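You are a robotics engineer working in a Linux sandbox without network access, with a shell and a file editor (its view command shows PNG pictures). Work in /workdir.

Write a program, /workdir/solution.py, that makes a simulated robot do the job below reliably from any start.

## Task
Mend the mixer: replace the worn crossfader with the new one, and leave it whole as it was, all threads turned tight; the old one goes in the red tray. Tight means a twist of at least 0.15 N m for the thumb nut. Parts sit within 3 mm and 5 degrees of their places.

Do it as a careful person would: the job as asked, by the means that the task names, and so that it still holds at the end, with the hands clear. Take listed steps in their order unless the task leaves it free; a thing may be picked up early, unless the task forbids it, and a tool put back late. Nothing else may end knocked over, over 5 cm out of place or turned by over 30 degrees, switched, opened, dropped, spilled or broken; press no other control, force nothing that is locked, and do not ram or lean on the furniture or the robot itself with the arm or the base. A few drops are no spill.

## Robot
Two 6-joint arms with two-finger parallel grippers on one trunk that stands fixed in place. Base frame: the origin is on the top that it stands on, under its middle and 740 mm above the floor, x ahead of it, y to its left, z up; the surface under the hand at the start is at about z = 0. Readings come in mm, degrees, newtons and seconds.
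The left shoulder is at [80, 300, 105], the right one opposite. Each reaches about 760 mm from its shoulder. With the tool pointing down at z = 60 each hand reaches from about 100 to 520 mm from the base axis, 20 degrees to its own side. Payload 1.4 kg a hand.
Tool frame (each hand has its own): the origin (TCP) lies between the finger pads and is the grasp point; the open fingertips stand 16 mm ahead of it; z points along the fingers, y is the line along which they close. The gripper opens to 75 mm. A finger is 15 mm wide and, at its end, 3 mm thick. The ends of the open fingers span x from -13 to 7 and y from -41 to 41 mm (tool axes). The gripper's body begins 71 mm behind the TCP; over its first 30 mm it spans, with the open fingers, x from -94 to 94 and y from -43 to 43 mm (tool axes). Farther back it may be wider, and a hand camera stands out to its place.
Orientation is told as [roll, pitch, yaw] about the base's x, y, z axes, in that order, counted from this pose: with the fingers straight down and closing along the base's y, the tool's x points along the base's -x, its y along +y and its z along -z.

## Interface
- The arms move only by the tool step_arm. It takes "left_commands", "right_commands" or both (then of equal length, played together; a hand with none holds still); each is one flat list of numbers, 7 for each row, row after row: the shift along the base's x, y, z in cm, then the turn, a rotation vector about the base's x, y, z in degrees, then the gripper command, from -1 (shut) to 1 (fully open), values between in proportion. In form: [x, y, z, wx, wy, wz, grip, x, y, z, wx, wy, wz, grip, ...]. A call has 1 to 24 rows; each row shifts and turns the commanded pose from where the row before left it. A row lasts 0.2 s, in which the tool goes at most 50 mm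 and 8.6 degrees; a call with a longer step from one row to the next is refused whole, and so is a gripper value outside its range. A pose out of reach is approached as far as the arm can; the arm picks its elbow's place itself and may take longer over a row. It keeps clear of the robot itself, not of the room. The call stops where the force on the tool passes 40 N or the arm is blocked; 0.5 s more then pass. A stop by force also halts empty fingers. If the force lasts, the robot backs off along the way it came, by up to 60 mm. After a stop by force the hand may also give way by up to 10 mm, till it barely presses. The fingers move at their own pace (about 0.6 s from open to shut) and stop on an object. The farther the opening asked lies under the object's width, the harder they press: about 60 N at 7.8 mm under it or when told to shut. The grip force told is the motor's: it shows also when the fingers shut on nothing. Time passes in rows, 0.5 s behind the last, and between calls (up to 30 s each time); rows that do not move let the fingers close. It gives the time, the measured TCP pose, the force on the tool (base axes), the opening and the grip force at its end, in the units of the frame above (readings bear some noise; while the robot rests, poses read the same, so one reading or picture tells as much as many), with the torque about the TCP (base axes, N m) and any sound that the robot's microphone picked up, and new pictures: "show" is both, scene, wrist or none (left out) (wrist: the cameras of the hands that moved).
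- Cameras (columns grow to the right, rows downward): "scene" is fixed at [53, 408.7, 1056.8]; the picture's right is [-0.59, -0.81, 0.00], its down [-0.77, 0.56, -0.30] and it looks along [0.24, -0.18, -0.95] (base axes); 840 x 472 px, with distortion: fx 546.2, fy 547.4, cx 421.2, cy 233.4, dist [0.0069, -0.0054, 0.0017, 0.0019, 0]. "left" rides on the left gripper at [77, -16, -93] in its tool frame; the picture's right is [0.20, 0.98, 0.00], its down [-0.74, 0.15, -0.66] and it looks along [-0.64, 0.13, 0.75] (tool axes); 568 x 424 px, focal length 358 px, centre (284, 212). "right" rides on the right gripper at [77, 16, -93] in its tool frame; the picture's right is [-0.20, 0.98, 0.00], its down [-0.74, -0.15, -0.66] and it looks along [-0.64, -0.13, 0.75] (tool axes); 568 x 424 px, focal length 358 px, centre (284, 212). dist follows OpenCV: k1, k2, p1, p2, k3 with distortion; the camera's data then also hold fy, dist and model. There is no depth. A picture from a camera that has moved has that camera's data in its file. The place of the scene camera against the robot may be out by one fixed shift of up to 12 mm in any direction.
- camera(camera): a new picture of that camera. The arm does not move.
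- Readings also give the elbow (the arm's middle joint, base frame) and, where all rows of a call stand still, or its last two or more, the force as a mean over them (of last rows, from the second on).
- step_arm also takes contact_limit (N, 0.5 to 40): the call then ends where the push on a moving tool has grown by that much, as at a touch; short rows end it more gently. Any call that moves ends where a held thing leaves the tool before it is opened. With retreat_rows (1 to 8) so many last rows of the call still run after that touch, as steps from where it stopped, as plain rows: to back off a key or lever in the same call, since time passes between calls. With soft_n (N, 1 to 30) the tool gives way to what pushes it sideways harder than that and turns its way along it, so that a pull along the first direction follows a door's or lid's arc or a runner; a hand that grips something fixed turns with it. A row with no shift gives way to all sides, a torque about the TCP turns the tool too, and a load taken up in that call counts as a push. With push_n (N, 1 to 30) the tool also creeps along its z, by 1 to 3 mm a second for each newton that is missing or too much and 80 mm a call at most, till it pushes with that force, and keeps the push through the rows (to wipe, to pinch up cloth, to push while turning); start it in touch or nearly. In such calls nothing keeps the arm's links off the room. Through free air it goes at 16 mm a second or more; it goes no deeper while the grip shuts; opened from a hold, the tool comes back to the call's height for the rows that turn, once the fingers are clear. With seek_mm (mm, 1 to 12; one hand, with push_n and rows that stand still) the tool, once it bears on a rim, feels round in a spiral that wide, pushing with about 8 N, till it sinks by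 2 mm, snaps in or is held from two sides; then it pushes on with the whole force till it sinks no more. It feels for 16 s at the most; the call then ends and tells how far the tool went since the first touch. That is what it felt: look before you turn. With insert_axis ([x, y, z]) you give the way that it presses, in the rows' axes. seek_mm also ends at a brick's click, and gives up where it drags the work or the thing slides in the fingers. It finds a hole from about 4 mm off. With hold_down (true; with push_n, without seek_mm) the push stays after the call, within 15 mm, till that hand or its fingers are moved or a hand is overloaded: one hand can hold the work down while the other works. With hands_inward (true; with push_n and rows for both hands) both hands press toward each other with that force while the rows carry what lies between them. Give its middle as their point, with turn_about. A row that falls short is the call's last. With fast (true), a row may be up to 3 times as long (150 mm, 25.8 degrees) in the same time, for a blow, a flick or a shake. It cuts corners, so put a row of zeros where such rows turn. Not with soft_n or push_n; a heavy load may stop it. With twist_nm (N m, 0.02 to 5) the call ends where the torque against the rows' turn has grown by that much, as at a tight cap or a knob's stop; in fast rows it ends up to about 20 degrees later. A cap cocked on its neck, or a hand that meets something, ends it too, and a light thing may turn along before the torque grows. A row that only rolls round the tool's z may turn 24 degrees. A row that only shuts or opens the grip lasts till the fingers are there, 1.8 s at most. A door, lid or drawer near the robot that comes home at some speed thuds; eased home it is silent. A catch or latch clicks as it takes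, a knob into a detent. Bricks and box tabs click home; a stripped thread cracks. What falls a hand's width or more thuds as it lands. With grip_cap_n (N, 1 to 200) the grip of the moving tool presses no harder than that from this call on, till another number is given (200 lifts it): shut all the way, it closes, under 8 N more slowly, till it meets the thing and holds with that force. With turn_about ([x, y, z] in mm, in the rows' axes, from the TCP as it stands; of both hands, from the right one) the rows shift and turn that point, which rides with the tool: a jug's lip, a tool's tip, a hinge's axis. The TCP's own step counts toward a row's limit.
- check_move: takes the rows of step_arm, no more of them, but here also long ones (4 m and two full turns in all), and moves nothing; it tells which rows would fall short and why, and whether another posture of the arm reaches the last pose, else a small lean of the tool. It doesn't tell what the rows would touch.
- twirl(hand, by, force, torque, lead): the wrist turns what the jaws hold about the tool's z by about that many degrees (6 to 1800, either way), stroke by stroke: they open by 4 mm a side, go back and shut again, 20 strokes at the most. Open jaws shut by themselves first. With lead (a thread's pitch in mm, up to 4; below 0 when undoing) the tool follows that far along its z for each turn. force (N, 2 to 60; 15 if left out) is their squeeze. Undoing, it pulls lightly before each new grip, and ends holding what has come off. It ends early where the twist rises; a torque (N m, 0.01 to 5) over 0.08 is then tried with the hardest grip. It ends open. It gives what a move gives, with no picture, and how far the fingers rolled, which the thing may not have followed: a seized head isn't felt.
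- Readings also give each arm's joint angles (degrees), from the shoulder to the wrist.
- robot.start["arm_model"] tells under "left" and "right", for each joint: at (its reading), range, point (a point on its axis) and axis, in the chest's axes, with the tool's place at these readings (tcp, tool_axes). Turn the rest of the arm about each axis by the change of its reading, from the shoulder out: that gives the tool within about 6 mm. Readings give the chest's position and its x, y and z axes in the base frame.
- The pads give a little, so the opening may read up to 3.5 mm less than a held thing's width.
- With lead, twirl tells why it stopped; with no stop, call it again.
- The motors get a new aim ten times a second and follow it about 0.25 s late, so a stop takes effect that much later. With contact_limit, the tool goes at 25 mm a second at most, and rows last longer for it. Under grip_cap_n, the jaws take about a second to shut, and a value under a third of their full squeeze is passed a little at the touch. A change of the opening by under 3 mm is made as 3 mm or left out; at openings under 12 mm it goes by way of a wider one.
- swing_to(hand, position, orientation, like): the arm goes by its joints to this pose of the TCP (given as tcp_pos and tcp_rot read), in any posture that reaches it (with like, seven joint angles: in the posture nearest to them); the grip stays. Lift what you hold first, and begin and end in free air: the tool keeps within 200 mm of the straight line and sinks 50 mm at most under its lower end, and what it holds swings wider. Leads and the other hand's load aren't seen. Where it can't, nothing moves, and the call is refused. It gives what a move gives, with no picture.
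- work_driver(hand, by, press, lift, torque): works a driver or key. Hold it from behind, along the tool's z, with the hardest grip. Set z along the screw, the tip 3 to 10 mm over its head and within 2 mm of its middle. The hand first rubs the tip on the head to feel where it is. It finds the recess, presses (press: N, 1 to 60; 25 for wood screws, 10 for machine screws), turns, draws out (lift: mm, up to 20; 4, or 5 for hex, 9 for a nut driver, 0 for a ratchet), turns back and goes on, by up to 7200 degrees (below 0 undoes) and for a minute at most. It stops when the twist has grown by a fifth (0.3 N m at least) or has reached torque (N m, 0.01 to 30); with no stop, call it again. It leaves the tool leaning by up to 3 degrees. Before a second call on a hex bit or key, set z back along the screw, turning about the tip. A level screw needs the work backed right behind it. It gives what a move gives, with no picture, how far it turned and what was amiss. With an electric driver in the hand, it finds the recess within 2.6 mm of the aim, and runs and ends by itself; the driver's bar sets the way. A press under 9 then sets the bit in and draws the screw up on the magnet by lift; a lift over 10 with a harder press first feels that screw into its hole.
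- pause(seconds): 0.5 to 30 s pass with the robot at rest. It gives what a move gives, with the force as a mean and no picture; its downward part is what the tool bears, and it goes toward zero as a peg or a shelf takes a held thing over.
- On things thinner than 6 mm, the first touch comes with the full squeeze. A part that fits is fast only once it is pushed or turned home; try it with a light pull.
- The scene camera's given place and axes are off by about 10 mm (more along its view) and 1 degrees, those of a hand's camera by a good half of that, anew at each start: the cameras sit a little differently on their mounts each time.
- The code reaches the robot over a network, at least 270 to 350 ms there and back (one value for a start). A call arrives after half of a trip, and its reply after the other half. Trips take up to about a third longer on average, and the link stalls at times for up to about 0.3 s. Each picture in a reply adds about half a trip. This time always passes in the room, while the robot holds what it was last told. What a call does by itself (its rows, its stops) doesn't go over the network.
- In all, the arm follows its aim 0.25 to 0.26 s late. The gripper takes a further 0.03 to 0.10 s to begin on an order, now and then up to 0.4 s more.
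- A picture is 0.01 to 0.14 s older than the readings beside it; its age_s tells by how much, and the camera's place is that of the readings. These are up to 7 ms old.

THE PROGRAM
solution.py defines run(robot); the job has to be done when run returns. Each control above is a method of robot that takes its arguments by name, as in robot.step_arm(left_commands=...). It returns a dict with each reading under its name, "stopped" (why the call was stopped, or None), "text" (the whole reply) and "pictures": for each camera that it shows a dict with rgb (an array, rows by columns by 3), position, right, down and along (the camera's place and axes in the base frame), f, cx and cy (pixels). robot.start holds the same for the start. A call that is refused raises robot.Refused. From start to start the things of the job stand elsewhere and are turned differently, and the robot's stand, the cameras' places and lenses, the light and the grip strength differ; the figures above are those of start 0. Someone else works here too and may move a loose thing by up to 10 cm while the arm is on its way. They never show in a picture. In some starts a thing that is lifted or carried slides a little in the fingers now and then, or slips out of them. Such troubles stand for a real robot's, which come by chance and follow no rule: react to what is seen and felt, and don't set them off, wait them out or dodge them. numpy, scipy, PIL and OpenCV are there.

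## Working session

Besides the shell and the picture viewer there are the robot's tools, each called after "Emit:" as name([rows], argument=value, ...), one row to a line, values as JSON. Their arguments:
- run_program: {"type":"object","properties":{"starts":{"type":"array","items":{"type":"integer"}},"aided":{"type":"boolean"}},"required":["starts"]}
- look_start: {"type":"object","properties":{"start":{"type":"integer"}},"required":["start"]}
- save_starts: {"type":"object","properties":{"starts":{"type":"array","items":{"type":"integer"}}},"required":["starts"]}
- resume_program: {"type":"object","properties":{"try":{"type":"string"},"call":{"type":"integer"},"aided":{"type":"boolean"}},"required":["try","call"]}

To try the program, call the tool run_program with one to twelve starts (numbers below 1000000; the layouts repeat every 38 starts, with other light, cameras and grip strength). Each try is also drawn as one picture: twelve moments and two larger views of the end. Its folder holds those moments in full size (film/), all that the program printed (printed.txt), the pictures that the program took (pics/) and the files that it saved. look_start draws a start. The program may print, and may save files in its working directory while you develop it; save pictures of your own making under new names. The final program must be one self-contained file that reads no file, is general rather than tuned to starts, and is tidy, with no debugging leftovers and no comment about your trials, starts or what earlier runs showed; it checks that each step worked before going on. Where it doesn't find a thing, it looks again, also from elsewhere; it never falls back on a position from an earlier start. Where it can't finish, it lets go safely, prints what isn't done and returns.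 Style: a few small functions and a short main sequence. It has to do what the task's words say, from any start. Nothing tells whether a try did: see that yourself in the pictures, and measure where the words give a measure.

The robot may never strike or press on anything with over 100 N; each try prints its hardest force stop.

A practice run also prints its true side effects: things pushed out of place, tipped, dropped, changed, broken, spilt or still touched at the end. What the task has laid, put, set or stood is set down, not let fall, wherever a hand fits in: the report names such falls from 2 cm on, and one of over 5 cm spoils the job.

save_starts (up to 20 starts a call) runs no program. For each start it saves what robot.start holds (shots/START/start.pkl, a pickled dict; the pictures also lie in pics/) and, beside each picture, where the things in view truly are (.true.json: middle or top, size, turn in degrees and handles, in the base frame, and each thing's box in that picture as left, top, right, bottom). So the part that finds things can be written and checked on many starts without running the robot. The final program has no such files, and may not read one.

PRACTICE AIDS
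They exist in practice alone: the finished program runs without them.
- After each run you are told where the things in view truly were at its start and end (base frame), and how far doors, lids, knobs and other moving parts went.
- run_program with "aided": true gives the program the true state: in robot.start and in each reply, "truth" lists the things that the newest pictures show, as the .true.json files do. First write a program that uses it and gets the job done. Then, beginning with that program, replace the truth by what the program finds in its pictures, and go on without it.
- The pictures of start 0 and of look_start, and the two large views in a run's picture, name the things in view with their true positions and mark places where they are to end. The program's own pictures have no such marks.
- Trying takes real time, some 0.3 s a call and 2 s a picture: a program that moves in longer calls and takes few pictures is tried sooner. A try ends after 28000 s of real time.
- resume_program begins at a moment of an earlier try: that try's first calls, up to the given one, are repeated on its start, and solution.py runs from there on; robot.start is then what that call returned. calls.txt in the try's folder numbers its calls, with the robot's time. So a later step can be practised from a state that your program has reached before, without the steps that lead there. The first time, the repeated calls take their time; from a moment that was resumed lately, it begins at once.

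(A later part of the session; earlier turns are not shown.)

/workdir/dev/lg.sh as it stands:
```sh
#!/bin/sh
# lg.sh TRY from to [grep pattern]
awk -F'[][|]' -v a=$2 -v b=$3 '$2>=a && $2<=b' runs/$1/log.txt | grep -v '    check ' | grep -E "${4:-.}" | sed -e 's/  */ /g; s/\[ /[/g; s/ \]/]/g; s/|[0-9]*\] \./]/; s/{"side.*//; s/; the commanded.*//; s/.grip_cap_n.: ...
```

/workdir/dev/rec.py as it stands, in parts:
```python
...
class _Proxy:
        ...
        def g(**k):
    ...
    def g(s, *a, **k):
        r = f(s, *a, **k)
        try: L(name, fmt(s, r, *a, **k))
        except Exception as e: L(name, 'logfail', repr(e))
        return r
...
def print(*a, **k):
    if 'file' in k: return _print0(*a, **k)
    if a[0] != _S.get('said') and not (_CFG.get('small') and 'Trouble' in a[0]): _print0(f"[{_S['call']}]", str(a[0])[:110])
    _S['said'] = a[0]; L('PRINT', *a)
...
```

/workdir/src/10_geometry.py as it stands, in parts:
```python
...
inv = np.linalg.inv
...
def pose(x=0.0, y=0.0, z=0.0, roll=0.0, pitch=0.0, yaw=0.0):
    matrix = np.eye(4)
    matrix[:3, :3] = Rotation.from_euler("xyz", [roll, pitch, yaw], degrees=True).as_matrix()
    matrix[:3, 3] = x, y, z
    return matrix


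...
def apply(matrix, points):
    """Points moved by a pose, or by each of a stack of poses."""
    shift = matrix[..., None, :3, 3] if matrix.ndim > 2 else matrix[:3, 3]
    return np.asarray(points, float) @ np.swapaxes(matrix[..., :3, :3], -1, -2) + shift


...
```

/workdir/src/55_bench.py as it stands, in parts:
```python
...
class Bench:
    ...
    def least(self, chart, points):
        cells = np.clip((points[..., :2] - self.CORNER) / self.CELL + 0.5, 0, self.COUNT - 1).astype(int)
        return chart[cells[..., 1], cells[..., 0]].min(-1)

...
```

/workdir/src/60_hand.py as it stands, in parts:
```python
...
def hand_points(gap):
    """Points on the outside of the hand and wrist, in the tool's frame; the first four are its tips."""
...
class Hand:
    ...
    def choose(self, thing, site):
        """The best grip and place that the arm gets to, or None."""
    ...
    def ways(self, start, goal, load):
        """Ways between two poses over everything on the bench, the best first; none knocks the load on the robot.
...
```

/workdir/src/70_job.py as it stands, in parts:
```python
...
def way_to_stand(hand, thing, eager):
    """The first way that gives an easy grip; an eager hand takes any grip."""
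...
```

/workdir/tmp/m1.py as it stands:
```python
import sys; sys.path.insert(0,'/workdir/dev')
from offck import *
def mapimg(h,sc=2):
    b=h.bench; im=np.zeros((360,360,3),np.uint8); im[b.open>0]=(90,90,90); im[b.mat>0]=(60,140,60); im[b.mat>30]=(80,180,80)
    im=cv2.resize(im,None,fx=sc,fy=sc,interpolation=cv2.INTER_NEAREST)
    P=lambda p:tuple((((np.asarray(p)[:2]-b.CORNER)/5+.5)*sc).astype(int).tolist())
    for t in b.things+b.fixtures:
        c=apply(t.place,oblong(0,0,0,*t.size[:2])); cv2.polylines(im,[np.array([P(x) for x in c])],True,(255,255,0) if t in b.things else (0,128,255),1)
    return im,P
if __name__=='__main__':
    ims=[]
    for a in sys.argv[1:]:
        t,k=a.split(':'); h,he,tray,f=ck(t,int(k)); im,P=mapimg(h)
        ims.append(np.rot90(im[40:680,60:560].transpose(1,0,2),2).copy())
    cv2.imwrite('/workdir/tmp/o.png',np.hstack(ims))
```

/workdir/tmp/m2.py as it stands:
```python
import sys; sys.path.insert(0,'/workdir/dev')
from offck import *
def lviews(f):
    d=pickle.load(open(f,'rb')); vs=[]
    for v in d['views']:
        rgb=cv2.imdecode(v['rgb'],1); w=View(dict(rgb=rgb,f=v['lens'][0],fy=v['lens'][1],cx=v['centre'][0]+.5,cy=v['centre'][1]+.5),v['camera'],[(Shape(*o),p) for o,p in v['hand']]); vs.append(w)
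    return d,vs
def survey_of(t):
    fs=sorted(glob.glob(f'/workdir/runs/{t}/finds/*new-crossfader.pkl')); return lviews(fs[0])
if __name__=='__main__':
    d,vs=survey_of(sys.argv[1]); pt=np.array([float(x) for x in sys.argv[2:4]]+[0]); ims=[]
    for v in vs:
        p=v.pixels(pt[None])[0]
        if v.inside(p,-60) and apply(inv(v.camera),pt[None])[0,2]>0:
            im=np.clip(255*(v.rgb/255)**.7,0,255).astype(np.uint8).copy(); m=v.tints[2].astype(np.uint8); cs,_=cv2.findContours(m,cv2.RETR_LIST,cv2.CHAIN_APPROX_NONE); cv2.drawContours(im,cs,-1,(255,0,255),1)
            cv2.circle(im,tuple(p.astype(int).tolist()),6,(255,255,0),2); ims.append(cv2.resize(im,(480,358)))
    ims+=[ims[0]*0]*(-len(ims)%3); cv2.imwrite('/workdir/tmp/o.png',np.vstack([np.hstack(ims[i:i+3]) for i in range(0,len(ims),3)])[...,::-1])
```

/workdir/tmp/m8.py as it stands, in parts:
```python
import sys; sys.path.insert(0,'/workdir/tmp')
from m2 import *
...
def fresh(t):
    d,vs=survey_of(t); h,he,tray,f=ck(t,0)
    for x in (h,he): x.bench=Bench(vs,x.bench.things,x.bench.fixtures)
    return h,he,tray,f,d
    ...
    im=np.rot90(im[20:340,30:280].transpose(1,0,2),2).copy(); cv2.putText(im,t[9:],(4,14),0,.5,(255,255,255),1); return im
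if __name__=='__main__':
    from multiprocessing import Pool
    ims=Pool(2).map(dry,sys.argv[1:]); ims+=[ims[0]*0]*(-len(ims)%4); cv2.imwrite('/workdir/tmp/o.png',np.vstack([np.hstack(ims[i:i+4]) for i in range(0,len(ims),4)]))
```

View /workdir/runs/046_start212/film.png

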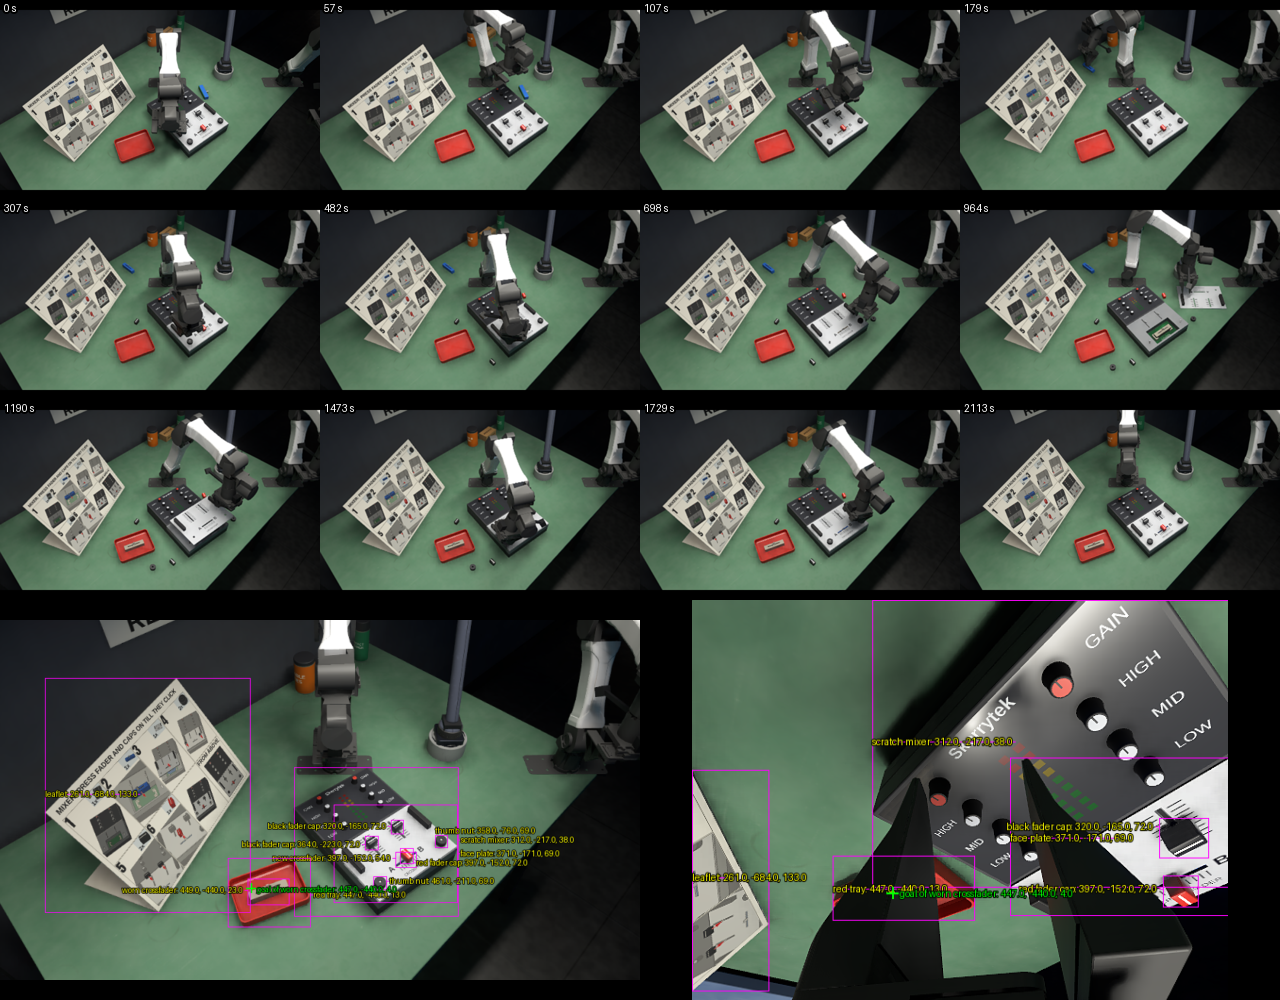

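```bash
cd /workdir && W=150 sh dev/lg.sh 046_start212 30 52 | grep -v 'track\|find' | cut -c1-150 | head -24; cat > tmp/t11.py <<'EOF'
import sys; sys.path.insert(0,'/workdir/tmp')
from m8 import *
def one(t):
    h,he,tray,f,d=fresh(t); arm=h.arm
    w,site=way_to_stand(h,f,False); g,place=w.choose(f,site); arm=w.arm
    load=apply(inv(g.pose),f.points); arm.opening=0
    way=np.array(w.ways(pose(z=45)@f.place@g.pose,pose(z=50)@place@g.pose,load)[0])
    im,P=mapimg(h,2)
    for tool in way[::2]: cv2.polylines(im,[cv2.convexHull(np.array([P(x) for x in apply(tool,hand_points(10))]))],True,(0,255,255),1)
    cv2.polylines(im,[cv2.convexHull(np.array([P(x) for x in apply(place@g.pose,hand_points(g.opening))]))],True,(0,0,255),2)
    print(t,arm.side,g.lean,place[:2,3].round(),'open at goal',h.bench.least(h.bench.open,apply(place@g.pose,hand_points(g.opening))).round(),'along',h.bench.least(h.bench.open,apply(way,hand_points(10))).min().round())
    im=np.rot90(im[60:560,60:520].transpose(1,0,2),2).copy(); cv2.putText(im,t[9:],(4,14),0,.5,(255,255,255),1); return im
if __name__=='__main__':
    from multiprocessing import Pool
    ims=Pool(2).map(one,sys.argv[1:]); ims+=[ims[0]*0]*(-len(ims)%3); cv2.imwrite('/workdir/tmp/o.png',np.vstack([np.hstack(ims[i:i+3]) for i in range(0,len(ims),3)]))
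EOF
python3 tmp/t11.py 046_start212 046_start215 046_start253
```

```text
[30|107] plan new crossfader w7.8 lean30 to [-42.1 -517.9 2.8] roll -20->-90
[32] r 24 d [-157.2 126.9 -80.6] [-32.4 4.9 78.] -> [141.3 -69.3 68.7] [0.9 30.1 103.9] gap 25.5 F [-0.1 0.1 -0.2] Tz 0.0 
[33] r 5 d [0.1 0.8 -0.4] [0.4 -0.8 0.] -> [141.9 -68.5 68.6] [0.2 30.1 103.5] gap 25.5 F [0. -0.7 0.3] Tz -0.01 PIC 
[33|123] locate new crossfader at [137.7 -132.7 14.] up [-0. -1. -0.] hd 16 truth []
[37|123] plan new crossfader w7.8 lean30 to [-42.1 -517.9 2.8] roll -19->-90
[39] r 21 d [-14.7 -27.1 11.7] [-0. -0.5 2.5] -> [127. -95.7 79.9] [0.3 29.8 106.] gap 25.5 F [0.2 0.4 -0.1] Tz 0.0 PIC 
[39|139] locate new crossfader at [137. -132.9 10.5] up [-0. -1. -0.] hd 16 truth []
[40] r 14 d [-3.3 12. -36.4] [-0.3 0.4 -0.2] -> [124. -84.3 43.4] [0.9 30.2 106.2] gap 25.5 F [0. 0.1 0.3] Tz 0.01 PIC 
[41] r 13 d [3.8 -11.3 -21.9] [0.1 0.3 0.1] -> [128. -95.5 21.4] [1.2 30. 106.3] gap 25.5 F [-0.4 -0.7 -1.2] Tz 0.02 PIC 
[42] r 1 d [0. 0. 0.] [0. 0. 0.] -> [127.8 -95.4 21.4] [1.2 30. 106.3] gap 7.0 F [-0.3 0.8 0.2] Tz 0.01 {cap200} 
[43] r 5 d [0. 0. 45.] [0. 0. 0.] -> [128.1 -95.4 63.2] [1.2 30. 106.4] gap 7.0 F [-0.2 0.1 -0.7] Tz 0.02 
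[44|151] plan new crossfader w7.8 lean30 to [-42.1 -517.9 2.8] roll -20->-90
[46] r 24 d [148.5 -130.9 86.6] [30.9 5.1 -85.3] -> [276.4 -224.8 151.9] [-0.3 0.1 19.1] gap 7.0 F [-0.5 0.4 -1.1] Tz -0.02 
[47] r 24 d [-257.2 -298.8 0.] [0. 0. -119.1] -> [21.1 -524.8 153.9] [0.1 -0.1 -100.] gap 7.0 F [0.4 -1.7 1.3] Tz 0.05 
[48] r 24 d [-66.8 17.8 -3.1] [-46.6 -9. 39.7] -> [-48.6 -506.8 149.2] [8. -38.1 -57.6] gap 7.0 F [0.4 -0.7 -0.6] Tz -0.01 
[49] r 15 d [6.2 -10.4 -54.2] [-7.8 1.2 7.] -> [-42.3 -517.1 95.6] [-0.1 -43.7 -45.1] gap 7.0 F [-0.5 -0.3 0.5] Tz -0.01 PIC 
[49|174] inspect new crossfader q=0.00 moved [0. 0. 0. -0. -0. 0.]
[50] r 12 d [0.1 -0.7 -34.7] [-0.2 -0.3 0.2] -> [-41.7 -517.7 60.7] [0.1 -44.2 -45.1] gap 7.0 F [-0.1 -0.1 -0.9] Tz 0.0 
[51] r 1 d [0. 0. -5.] [0. 0. 0.] -> [-42.1 -518.2 57.6] [-0.3 -44.2 -44.7] gap 7.0 F [0.2 -0.8 0.5] Tz 0.03 
[52] r 1 d [0. 0. -5.] [0.2 -0.2 -0.1] -> [-42.3 -517.6 52.1] [-0.2 -44.2 -44.9] gap 7.0 F [2.6 0.4 -0.9] Tz 0.0 
046_start212 right 30 [  97. -121.] open at goal 25.0 along -5.0
046_start215 right 30 [  97. -102.] open at goal 27.0 along 5.0
046_start253 right 30 [-177. -141.] open at goal 86.0 along -5.0
```

View /workdir/tmp/o.png

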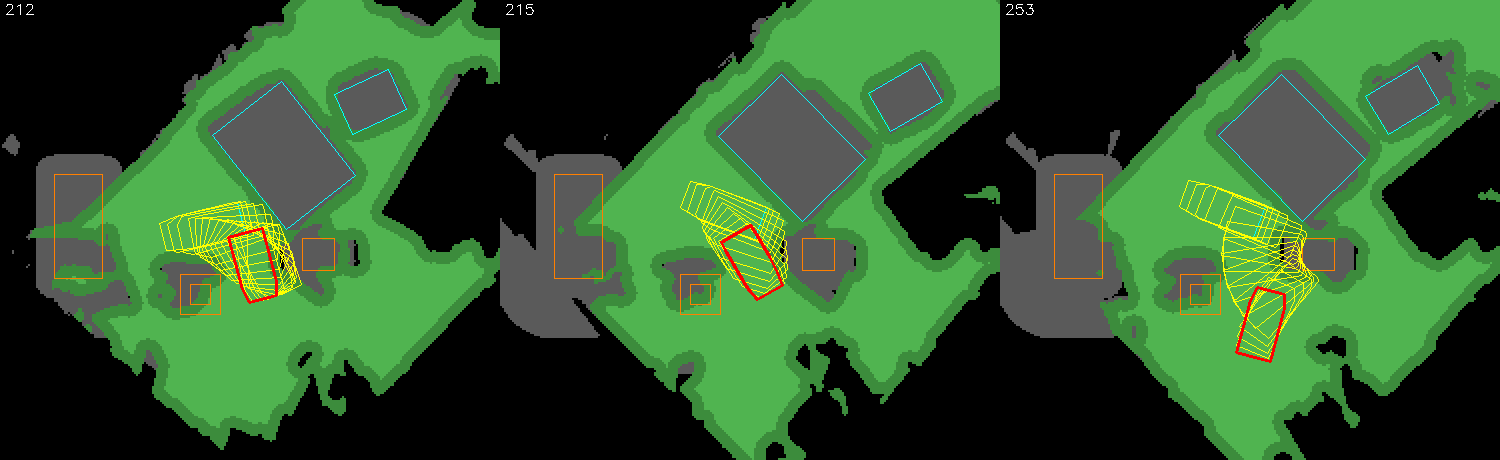

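```bash
cd /workdir && grep -n 'STOP' runs/046_start259/log.txt | grep -v twist_nm | cut -c1-250; W=170 sh dev/lg.sh 046_start259 858 884 | cut -c1-160; echo; W=150 sh dev/lg.sh 046_start222 488 516 | cut -c1-150 | grep -v '^\[[0-9]*\] l'
```

```text
266:[270|357]    . l 5 d [ 0.  0. 40.] [0. 0. 0.] -> [-119.2  172.9   58.9] [  -3.2   30.3 -151.2] gap 0.0 F [ 1.9  1.6 -1.1] Tz -0.01    STOP stopped in row 5 (left hand): the held thing left the tool; the commanded pose is now the measured one 
671:[628|1413]    . l 1 d [0. 0. 0.] [0. 0. 0.] -> [152.3  93.2  80.1] [  2.   -2.1 -96.7] gap 22.7 F [ 0.8 -1.6  1.5] Tz -0.02    STOP stopped in row 1 (left hand): the force on the tool passed its limit at 40 N (the readings are from after the stop
971:[875|2166]    . l 1 d [ 0.  0. -5.] [ 0.1  0.1 -0.2] -> [278.1  52.7  81.1] [  3.3 -12.2 -96.6] gap 23.5 F [ 0.3 -0.7  5.6] Tz 0.01    STOP stopped in row 1 (left hand): the force on the tool passed its limit at 41 N (the readings are from after 
[858] l 1 d [0. 0. -5.] [0.3 0.2 -0.1] -> [278.4 51.9 79.8] [1.7 -11.2 -96.7] gap 23.5 F [-2.6 2.2 24.8] Tz 0.02 
[859] l 5 d [-0.2 0.5 39.6] [-2.8 -2.1 0.8] -> [278.7 52.3 82.9] [2.1 -11.6 -96.6] gap 23.5 F [0.6 -1. 1.8] Tz 0.07 
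[860] l 1 d [0. 0. 0.] [0. 0. 0.] -> [278.6 52.1 81.6] [1.9 -11.4 -96.5] gap 31.4 F [0.5 -0.4 1.2] Tz 0.0 
[861] l 1 d [0. 0. 0.] [0. 0. 0.] -> [278.5 52.4 81.1] [2.3 -11.6 -96.6] gap 23.5 F [-0.8 0.1 1.6] Tz 0.01 
[862] l 1 d [0. 0. -5.] [0. 0. 0.] -> [278.6 52.4 80.8] [2.3 -11.6 -96.6] gap 23.5 F [0. -0.9 5.7] Tz 0.0 
[863] l 1 d [0. 0. -5.] [0. 0. 0.] -> [278.5 52.3 80.6] [2.4 -11.7 -96.6] gap 23.5 F [1.4 -1.9 10.1] Tz 0.0 
[864] l 1 d [0. 0. -5.] [0.1 0.1 0.] -> [278.9 52.6 80.3] [2.5 -11.9 -96.6] gap 23.5 F [-0.1 -1. 12.] Tz 0.03 
[865] l 1 d [0. 0. -5.] [0.3 0.1 0.] -> [278.8 52.7 80.] [3. -12.3 -96.6] gap 23.5 F [0.3 -0.8 15.4] Tz -0.03 
[866] l 1 d [0. 0. -5.] [0.6 0.5 -0.1] -> [278.9 52.6 79.7] [2.8 -12.2 -96.7] gap 23.5 F [-2.6 1.4 16.1] Tz -0.05 
[867] l 1 d [0. 0. -5.] [0.5 0.4 0.] -> [277.9 51.9 79.1] [2.5 -12. -96.5] gap 23.5 F [-2. 2.6 18.5] Tz -0.08 
[868] l 1 d [0. 0. -5.] [0.4 0.1 -0.1] -> [278.3 52. 79.] [2.6 -11.9 -96.6] gap 23.5 F [-0.9 1.4 21.5] Tz -0.04 
[869] l 1 d [0. 0. -5.] [0.2 0.2 -0.1] -> [278.1 51.9 78.8] [2.5 -11.9 -96.6] gap 23.5 F [-2.8 2.7 22.7] Tz -0.05 
[870] l 1 d [0. 0. -5.] [0.3 0.1 0.] -> [277.9 51.7 77.4] [2.4 -11.8 -96.6] gap 23.5 F [-1.9 2.9 26.6] Tz -0.09 
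[871] l 1 d [0. 0. -5.] [0.2 0.1 0.] -> [277.6 51.7 75.2] [2.3 -11.2 -96.6] gap 23.5 F [-3.3 2. 26.9] Tz -0.05 
[872] l 1 d [0. 0. -5.] [-0.4 0. 0.] -> [276.5 53. 73.4] [2.1 -11.1 -96.5] gap 23.5 F [-1.9 3.6 30.] Tz -0.08 
[873] l 1 d [0. 0. -5.] [-0.4 -0.1 -0.1] -> [277.1 53.5 73.5] [2.5 -11.5 -96.4] gap 23.5 F [-2.5 1. 33.3] Tz -0.04 
[874] l 1 d [0. 0. -5.] [0. 0.2 -0.2] -> [277. 53.5 73.1] [2.5 -11.7 -96.4] gap 23.5 F [-4.2 4.1 35.8] Tz -0.03 
[875] l 1 d [0. 0. -5.] [0.1 0.1 -0.2] -> [278.1 52.7 81.1] [3.3 -12.2 -96.6] gap 23.5 F [0.3 -0.7 5.6] Tz 0.01 STOP stopped in row 1 (left hand): the force on 
[875|2166] PRINT Trouble: stopped in row 1 (left hand): the force on the tool passed its limit at 41 N (the readings are from after the stop)
[876] l 1 d [0.4 0.5 0.1] [-0.4 -0.4 -0.9] -> [278.1 52.4 81.4] [3.5 -12.4 -97.1] gap 23.5 F [-0.4 -1.8 5.1] Tz 0.02 
[878] l 4 d [0. 0. 30.] [0. 0. 0.] -> [276.6 55. 99.1] [2.7 -11.5 -97.2] gap 23.5 F [-1.1 0. -1.6] Tz 0.01 
[880|2169] plan left cap w23.4 lean10 to [200. 240. 0.] roll 46->62
[882] l 24 d [-75.6 188. -32.4] [1.8 2.3 6.7] -> [201.9 241.6 70.3] [0.7 -10.3 -90.5] gap 23.5 F [-0.2 0.8 0.1] Tz -0.03 
[883] l 1 d [0. 0. 0.] [0. 0. 0.] -> [201.9 241.6 70.3] [0.7 -10.3 -90.5] gap 23.5 F [0. -0.7 0.] Tz 0.0 PIC 
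[883|2179] inspect left cap q=0.90 moved [-0. -4.9 1.1 -0.3 0. -0.]
[884] l 12 d [-0.6 4.7 -33.6] [0.5 0.7 0.3] -> [201.7 246. 37.3] [0. -9.8 -89.8] gap 23.5 F [0.8 -1.3 0.2] Tz 0.03 

[489|1392] inspect left nut q=0.67 moved [1.1 0.6 0.2 0. -0.1 -0.]
[489|1392] track left nut False q=0.25 moved [-0.5 3.9 -0.9 1. 2. 1.] miss [1.8 2.7 -21.5]
[489|1392] find mixer 1 (array([261.6, 179.8, -27.2]), -6, np.float64(1.0))
[489|1392] locate mixer at [261.6 179.8 -27.2] up [0. 0. 1.] hd -6 truth []
[490|1392] plan left nut w23.4 lean0 to [164. 65.2 29.] roll -26->-97
[493|1402] inspect left nut q=0.33 moved [1. 0.8 0.1 0. -0.1 -0.]
[493|1402] track left nut False q=0.20 moved [-3.9 -20.6 -8. -2.2 2.8 0.2] miss [1.1 1.1 -21.7]
[493|1402] find mixer 1 (array([270.9, 344.6, -26.1]), -5, np.float64(1.0))
[493|1402] locate mixer at [270.9 344.6 -26.1] up [0. 0. 1.] hd -5 truth []
[494|1402] plan left nut w23.4 lean0 to [174.5 229.6 31.2] roll -97->-45
[497|1413] inspect left nut q=0.72 moved [1.1 0.5 0.1 0. -0. -0.]
[497|1413] track left nut False q=0.20 moved [3.4 -4.8 -6.8 1.8 -0.2 0.8] miss [0.9 0.9 -21.7]
[497|1413] find mixer 1 None
[500|1424] find mixer 1 None
[502|1431] find mixer 1 None
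[505|1439] find mixer 1 None
[508|1450] find mixer 1 (array([270.1, 168.6, -20.9]), 174, np.float64(1.0))
[508|1450] locate mixer at [270.1 168.6 -20.9] up [0. -0. 1.] hd 174 truth []
[508|1450] PRINT Trouble: the mixer is never where it was.
[513|1454] plan left nut w23.4 lean0 to [140. -120. 0.] roll -0->-88
[516|1468] inspect left nut q=0.93 moved [1.1 0.3 0.1 -0. 0. 0.]
```

```bash
cd /workdir && W=150 sh dev/lg.sh 046_start253 672 720 | cut -c1-130
```

```text
[672] r 5 d [-0.4 0. 45.] [0. 0. 0.] -> [517.7 -322.3 58.4] [0.3 -9.6 44.7] gap 23.5 F [-0.6 0.3 -1.4] Tz -0.01 
[673|1990] plan red cap w23.4 lean10 to [403.9 -153.8 58.5] roll -46->67
[675] r 24 d [-107.4 160.9 71.] [-2.7 1.3 -82.1] -> [412.2 -161.9 134.3] [-1.8 -9.2 -36.9] gap 23.5 F [4.1 1.4 1.1] Tz 0.03 
[676] r 14 d [-7.4 10.2 -2.] [-0.6 -1.2 -7.6] -> [404.2 -150.9 132.] [-1.4 -10.6 -45.1] gap 23.5 F [1.1 0.6 1.6] Tz 0.03 PIC 
[676|2000] inspect red cap q=0.51 moved [0.1 -0.1 -0. -0. -0. 0.]
[676|2000] track red cap True q=0.67 moved [1. -4.4 2.2 -0.3 -0.1 -0.3] miss [1.8 -2.4 -19.2]
[677] r 12 d [-0.4 -3.8 -23.2] [-0.5 0.5 -0.1] -> [403.9 -154.5 110.3] [-2. -10.5 -44.8] gap 23.5 F [-3.4 -1.1 -0.2] Tz 0.0 PIC 
[677|2004] track red cap True q=0.67 moved [0.1 0.9 -0.2 0. 0.1 0.] miss [1.6 -2.5 -19.2]
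[677|2004] inspect red cap q=0.43 moved [-0.4 0.4 -0.2 0. 0. -0.]
[678] r 12 d [0.3 -0.4 -16.5] [-0.1 0. -0.1] -> [403.2 -155.5 92.] [-2.2 -10.6 -45.] gap 23.5 F [0.9 0.5 0.3] Tz -0.05 PIC 
[678|2007] track red cap True q=0.66 moved [0.2 0.5 0.1 0. 0.1 0.] miss [1. -2. -19.3]
[678|2007] inspect red cap q=0.43 moved [-0.4 0.4 -0.1 0. 0. -0.]
[679] r 11 d [1.3 1.1 1.8] [0.1 0. 0.1] -> [405. -154.5 96.1] [-1.9 -10.6 -45.] gap 23.5 F [0.5 -0.6 0.7] Tz 0.01 PIC 
[679|2011] track red cap True q=0.67 moved [0. -0.2 -0.1 0. -0. 0.] miss [1.1 -2. -19.3]
[679|2011] inspect red cap q=0.44 moved [-0.4 0.4 -0.2 0. 0. -0.]
[680] r 11 d [-0.5 -0.1 -2.4] [-0.1 0.2 0.1] -> [405.3 -154.4 91.9] [-2.1 -10.6 -44.9] gap 23.5 F [0.3 0.6 -0.4] Tz 0.0 PIC 
[680|2014] track red cap True q=0.66 moved [0.3 -0.4 0.1 -0.1 -0. -0.2] miss [1. -2. -19.3]
[680|2014] inspect red cap q=0.46 moved [-0.4 0.4 -0.1 0. 0. -0.]
[681] r 11 d [-0.5 -0.6 1.8] [-0.1 -0.1 -0.1] -> [404.3 -154.3 93.7] [-2.3 -10.5 -44.8] gap 23.5 F [-0.2 0.8 0.2] Tz -0.04 PIC 
[681|2018] track red cap True q=0.66 moved [-0.2 0.5 0.1 0.1 -0. 0.1] miss [0.9 -2. -19.3]
[681|2018] inspect red cap q=0.43 moved [-0.4 0.4 -0.2 0. 0. -0.]
[682] r 5 d [0. 0. -8.] [0. 0. 0.] -> [404.9 -153.7 87.7] [-2.1 -10.6 -44.8] gap 23.5 F [0.5 0.2 -0.4] Tz 0.02 
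[683] r 20 d [0. 0. 0.] [0. 0. 0.] -> [405.3 -154.5 86.4] [-2.1 -10.6 -44.7] gap 23.5 F [1.4 -0.1 1.] Tz 0.01 
[684] r 4 d [0. 0. -9.] [0. 0. 0.] -> [405. -154.4 81.4] [-2. -10.7 -44.8] gap 23.5 F [1.2 1.3 3.1] Tz -0.01 
[684|2027] SINKS red cap True [-0.9 0.2 1.6] entry-depth 1
[685] r 1 d [0.7 -0.1 1.7] [0.1 -0.3 0.] -> [405.1 -154.7 81.5] [-1.8 -10.8 -44.8] gap 23.5 F [1.7 1.7 2.5] Tz -0.03 
[686] r 1 d [0. 0. 0.] [0. 0. 0.] -> [405.1 -154.8 79.7] [-1.8 -10.8 -44.8] gap 31.5 F [1. 1.3 1.5] Tz 0.0 
[687] r 1 d [0. 0. 0.] [0. 0. 0.] -> [405.3 -154.7 79.7] [-1.8 -10.8 -44.8] gap 23.5 F [0.7 0. 0.5] Tz -0.01 
[688] r 1 d [0. 0. -5.] [0. 0. 0.] -> [405.4 -155.3 79.6] [-1.5 -10.9 -45.] gap 23.5 F [4.3 2.3 3.6] Tz -0.06 
[689] r 1 d [0. 0. -5.] [-0.1 0.2 0.1] -> [405.2 -154.1 79.3] [-1.4 -11. -44.8] gap 23.5 F [0. 0. 5.4] Tz 0.0 
[690] r 1 d [0. 0. -5.] [-0.1 0.4 0.] -> [405.1 -153.6 79.1] [-1.1 -11.1 -44.9] gap 23.5 F [1.7 0.3 7.9] Tz -0.05 
[691] r 1 d [0. 0. -5.] [-0.2 0.5 -0.1] -> [405.6 -154.4 78.8] [-1.1 -11. -45.] gap 23.5 F [-3.2 -1.4 7.2] Tz -0.04 
[692] r 1 d [0. 0. -5.] [-0.3 0.5 0.1] -> [405.5 -154.2 78.7] [-1.1 -11.1 -44.9] gap 23.5 F [-0.4 0. 12.6] Tz -0.03 
[693] r 1 d [0. 0. -5.] [-0.2 0.6 0.] -> [405.4 -154.1 78.4] [-1.4 -10.9 -44.6] gap 23.5 F [-5. -2.4 12.4] Tz -0.08 
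[694] r 1 d [0. 0. -5.] [-0.2 0.2 -0.3] -> [405.3 -153.7 78.3] [-1.5 -11. -44.6] gap 23.5 F [-0.8 -0.4 16.] Tz -0.03 
[695] r 1 d [0. 0. -5.] [-0.1 0.3 -0.2] -> [405.5 -153.8 77.9] [-1.5 -10.9 -44.6] gap 23.5 F [-2. -1.4 18.] Tz -0.05 
[696] r 1 d [0. 0. -5.] [-0.1 0.3 -0.2] -> [405.4 -153.7 77.7] [-1.5 -10.9 -44.7] gap 23.5 F [-0.9 -2.2 20.1] Tz 0.0 
[697] r 6 d [0.4 0.7 41.3] [1.5 -3.6 0.9] -> [405.9 -155.2 80.] [-1.1 -11. -44.9] gap 23.5 F [2.3 2.2 2.7] Tz 0.04 
[698] r 1 d [0. 0. 0.] [0. 0. 0.] -> [405.3 -155. 77.5] [-1.2 -11. -44.8] gap 31.5 F [0.3 0.7 1.3] Tz -0.01 
[699] r 1 d [0. 0. 0.] [0. 0. 0.] -> [405.6 -154.8 77.6] [-1.1 -11. -44.9] gap 23.5 F [-1. 0.2 -0.5] Tz -0.02 
[700] r 1 d [0. 0. -5.] [0. 0. 0.] -> [405.2 -153.8 76.9] [-1. -11. -44.8] gap 23.5 F [2.2 0.3 5.5] Tz 0.02 
[701] r 1 d [0. 0. -5.] [-0.1 0.1 -0.1] -> [405. -153.5 76.6] [-0.8 -11.2 -44.7] gap 23.5 F [-1.3 -0.4 5.6] Tz 0.02 
[702] r 1 d [0. 0. -5.] [0. 0.2 -0.2] -> [405.1 -153.9 76.6] [-0.6 -11.3 -44.8] gap 23.5 F [1.5 -0.6 9.4] Tz 0.01 
[703] r 1 d [0. 0. -5.] [-0.1 0.5 -0.2] -> [405.6 -154.9 76.4] [-0.6 -11.1 -45.] gap 23.5 F [-1.8 -0.6 10.1] Tz -0.03 
[704] r 1 d [0. 0. -5.] [-0.3 0.3 0.] -> [405.1 -153.9 76.3] [-0.6 -11.2 -44.9] gap 23.5 F [-0.2 -1.8 12.7] Tz 0.01 
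[705] r 1 d [0. 0. -5.] [-0.1 0.4 -0.1] -> [405.3 -154.4 76.2] [-0.5 -11.2 -44.9] gap 23.5 F [0.7 -1.4 14.1] Tz -0.03 
[706] r 1 d [0. 0. -5.] [-0.2 0.5 0.] -> [405.1 -154. 75.9] [-0.6 -11.2 -44.9] gap 23.5 F [-3.2 -2.1 16.8] Tz -0.03 
[707] r 1 d [0. 0. -5.] [-0.2 0.3 -0.1] -> [405. -154. 75.7] [-0.7 -11.1 -44.7] gap 23.5 F [-3.1 -2.4 17.1] Tz -0.03 
[708] r 1 d [0. 0. -5.] [-0.2 0.3 -0.2] -> [405. -153.6 75.5] [-0.8 -11.2 -44.8] gap 23.5 F [-3.7 -1.7 20.2] Tz 0.0 
[709] r 1 d [0. 0. -5.] [0. 0.3 -0.2] -> [405. -153.4 75.4] [-0.8 -11.1 -44.8] gap 23.5 F [-2.2 -1.7 23.8] Tz -0.01 
[710] r 1 d [0. 0. -5.] [-0.1 0.2 -0.1] -> [405. -153.7 75.2] [-0.8 -11.1 -44.8] gap 23.5 F [-3.9 -2.4 24.8] Tz -0.03 
[711] r 1 d [0. 0. -5.] [-0.2 0.2 -0.1] -> [404.6 -153.8 74.] [-1. -11. -44.8] gap 23.5 F [-2.7 -2. 27.5] Tz -0.05 
[712] r 1 d [0. 0. -5.] [0. 0.1 -0.1] -> [403.5 -153.8 70.3] [-1.5 -10.8 -44.7] gap 23.5 F [-3.2 -1.6 28.3] Tz 0.0 
[713] r 1 d [0. 0. -5.] [0.1 -0.3 -0.1] -> [403.3 -154.3 69.9] [-1.5 -10.8 -44.8] gap 23.5 F [-2.9 -1.6 29.3] Tz 0.01 
[714] r 1 d [0. 0. -5.] [0.1 -0.4 0.] -> [403.2 -154.4 69.7] [-0.9 -11. -44.9] gap 23.5 F [-3.7 -2.5 31.6] Tz -0.04 
[715] r 1 d [0. 0. -5.] [-0.1 0.1 -0.1] -> [403. -153.9 69.5] [-0.8 -11. -44.9] gap 23.5 F [-5.1 -2.6 34.7] Tz -0.02 
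[715|2063] PRINT Trouble: the red cap does not click home.
[716] r 10 d [-2.4 -0.2 74.8] [1.7 -3.3 1.5] -> [405.3 -154.9 77.2] [0.4 -11.4 -45.2] gap 23.5 F [2.4 1.5 3.2] Tz -0.03 
[718] r 4 d [0.6 0.3 30.] [0. 0. 0.] -> [403.6 -154.1 97.1] [-0.9 -10.9 -44.8] gap 23.5 F [-0.9 -0.3 -0.6] Tz -0.02 
[720|2068] plan red cap w23.4 lean10 to [480. -360. 0.] roll 66->-51
```

```bash
cd /workdir && ls && wc -l src/* && cat build.sh && du -sh runs && ls runs
```

```text
build.sh
dev
log.txt
pics
runs
shots
solution.py
src
start0
tmp
   75 src/10_geometry.py
  141 src/20_shapes.py
  292 src/30_vision.py
  172 src/40_arm.py
  331 src/50_things.py
   86 src/55_bench.py
  452 src/60_hand.py
  277 src/70_job.py
  111 src/80_main.py
 1937 total
cd /workdir; cat src/*.py > solution.py
[ -n "$1" ] && printf '\n\n_CFG = %s\n' "$(python3 -c "import json;print(repr(json.load(open('tmp/cfg.json'))))")" >> solution.py
for t in "$@"; do cat dev/$t.py >> solution.py; done
3.3G	runs
018_start0
018_start1
018_start12
018_start19
018_start21
018_start22
018_start24
018_start25
018_start31
018_start32
018_start37
018_start8
038_start55
038_start56
038_start58
038_start61
038_start64
038_start65
038_start66
038_start67
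038_start68
038_start71
038_start72
038_start73
040_start10
040_start25
040_start32
040_start36
040_start37
040_start56
040_start58
040_start61
040_start64
040_start67
040_start7
040_start8
041_start101
041_start102
041_start105
041_start107
041_start108
041_start112
041_start83
041_start86
041_start94
041_start96
041_start97
041_start99
042_start10
042_start25
042_start32
042_start36
042_start37
042_start56
042_start58
042_start61
042_start64
042_start67
042_start7
042_start8
046_start205
046_start206
046_start209
046_start212
046_start215
046_start222
046_start250
046_start253
046_start259
```

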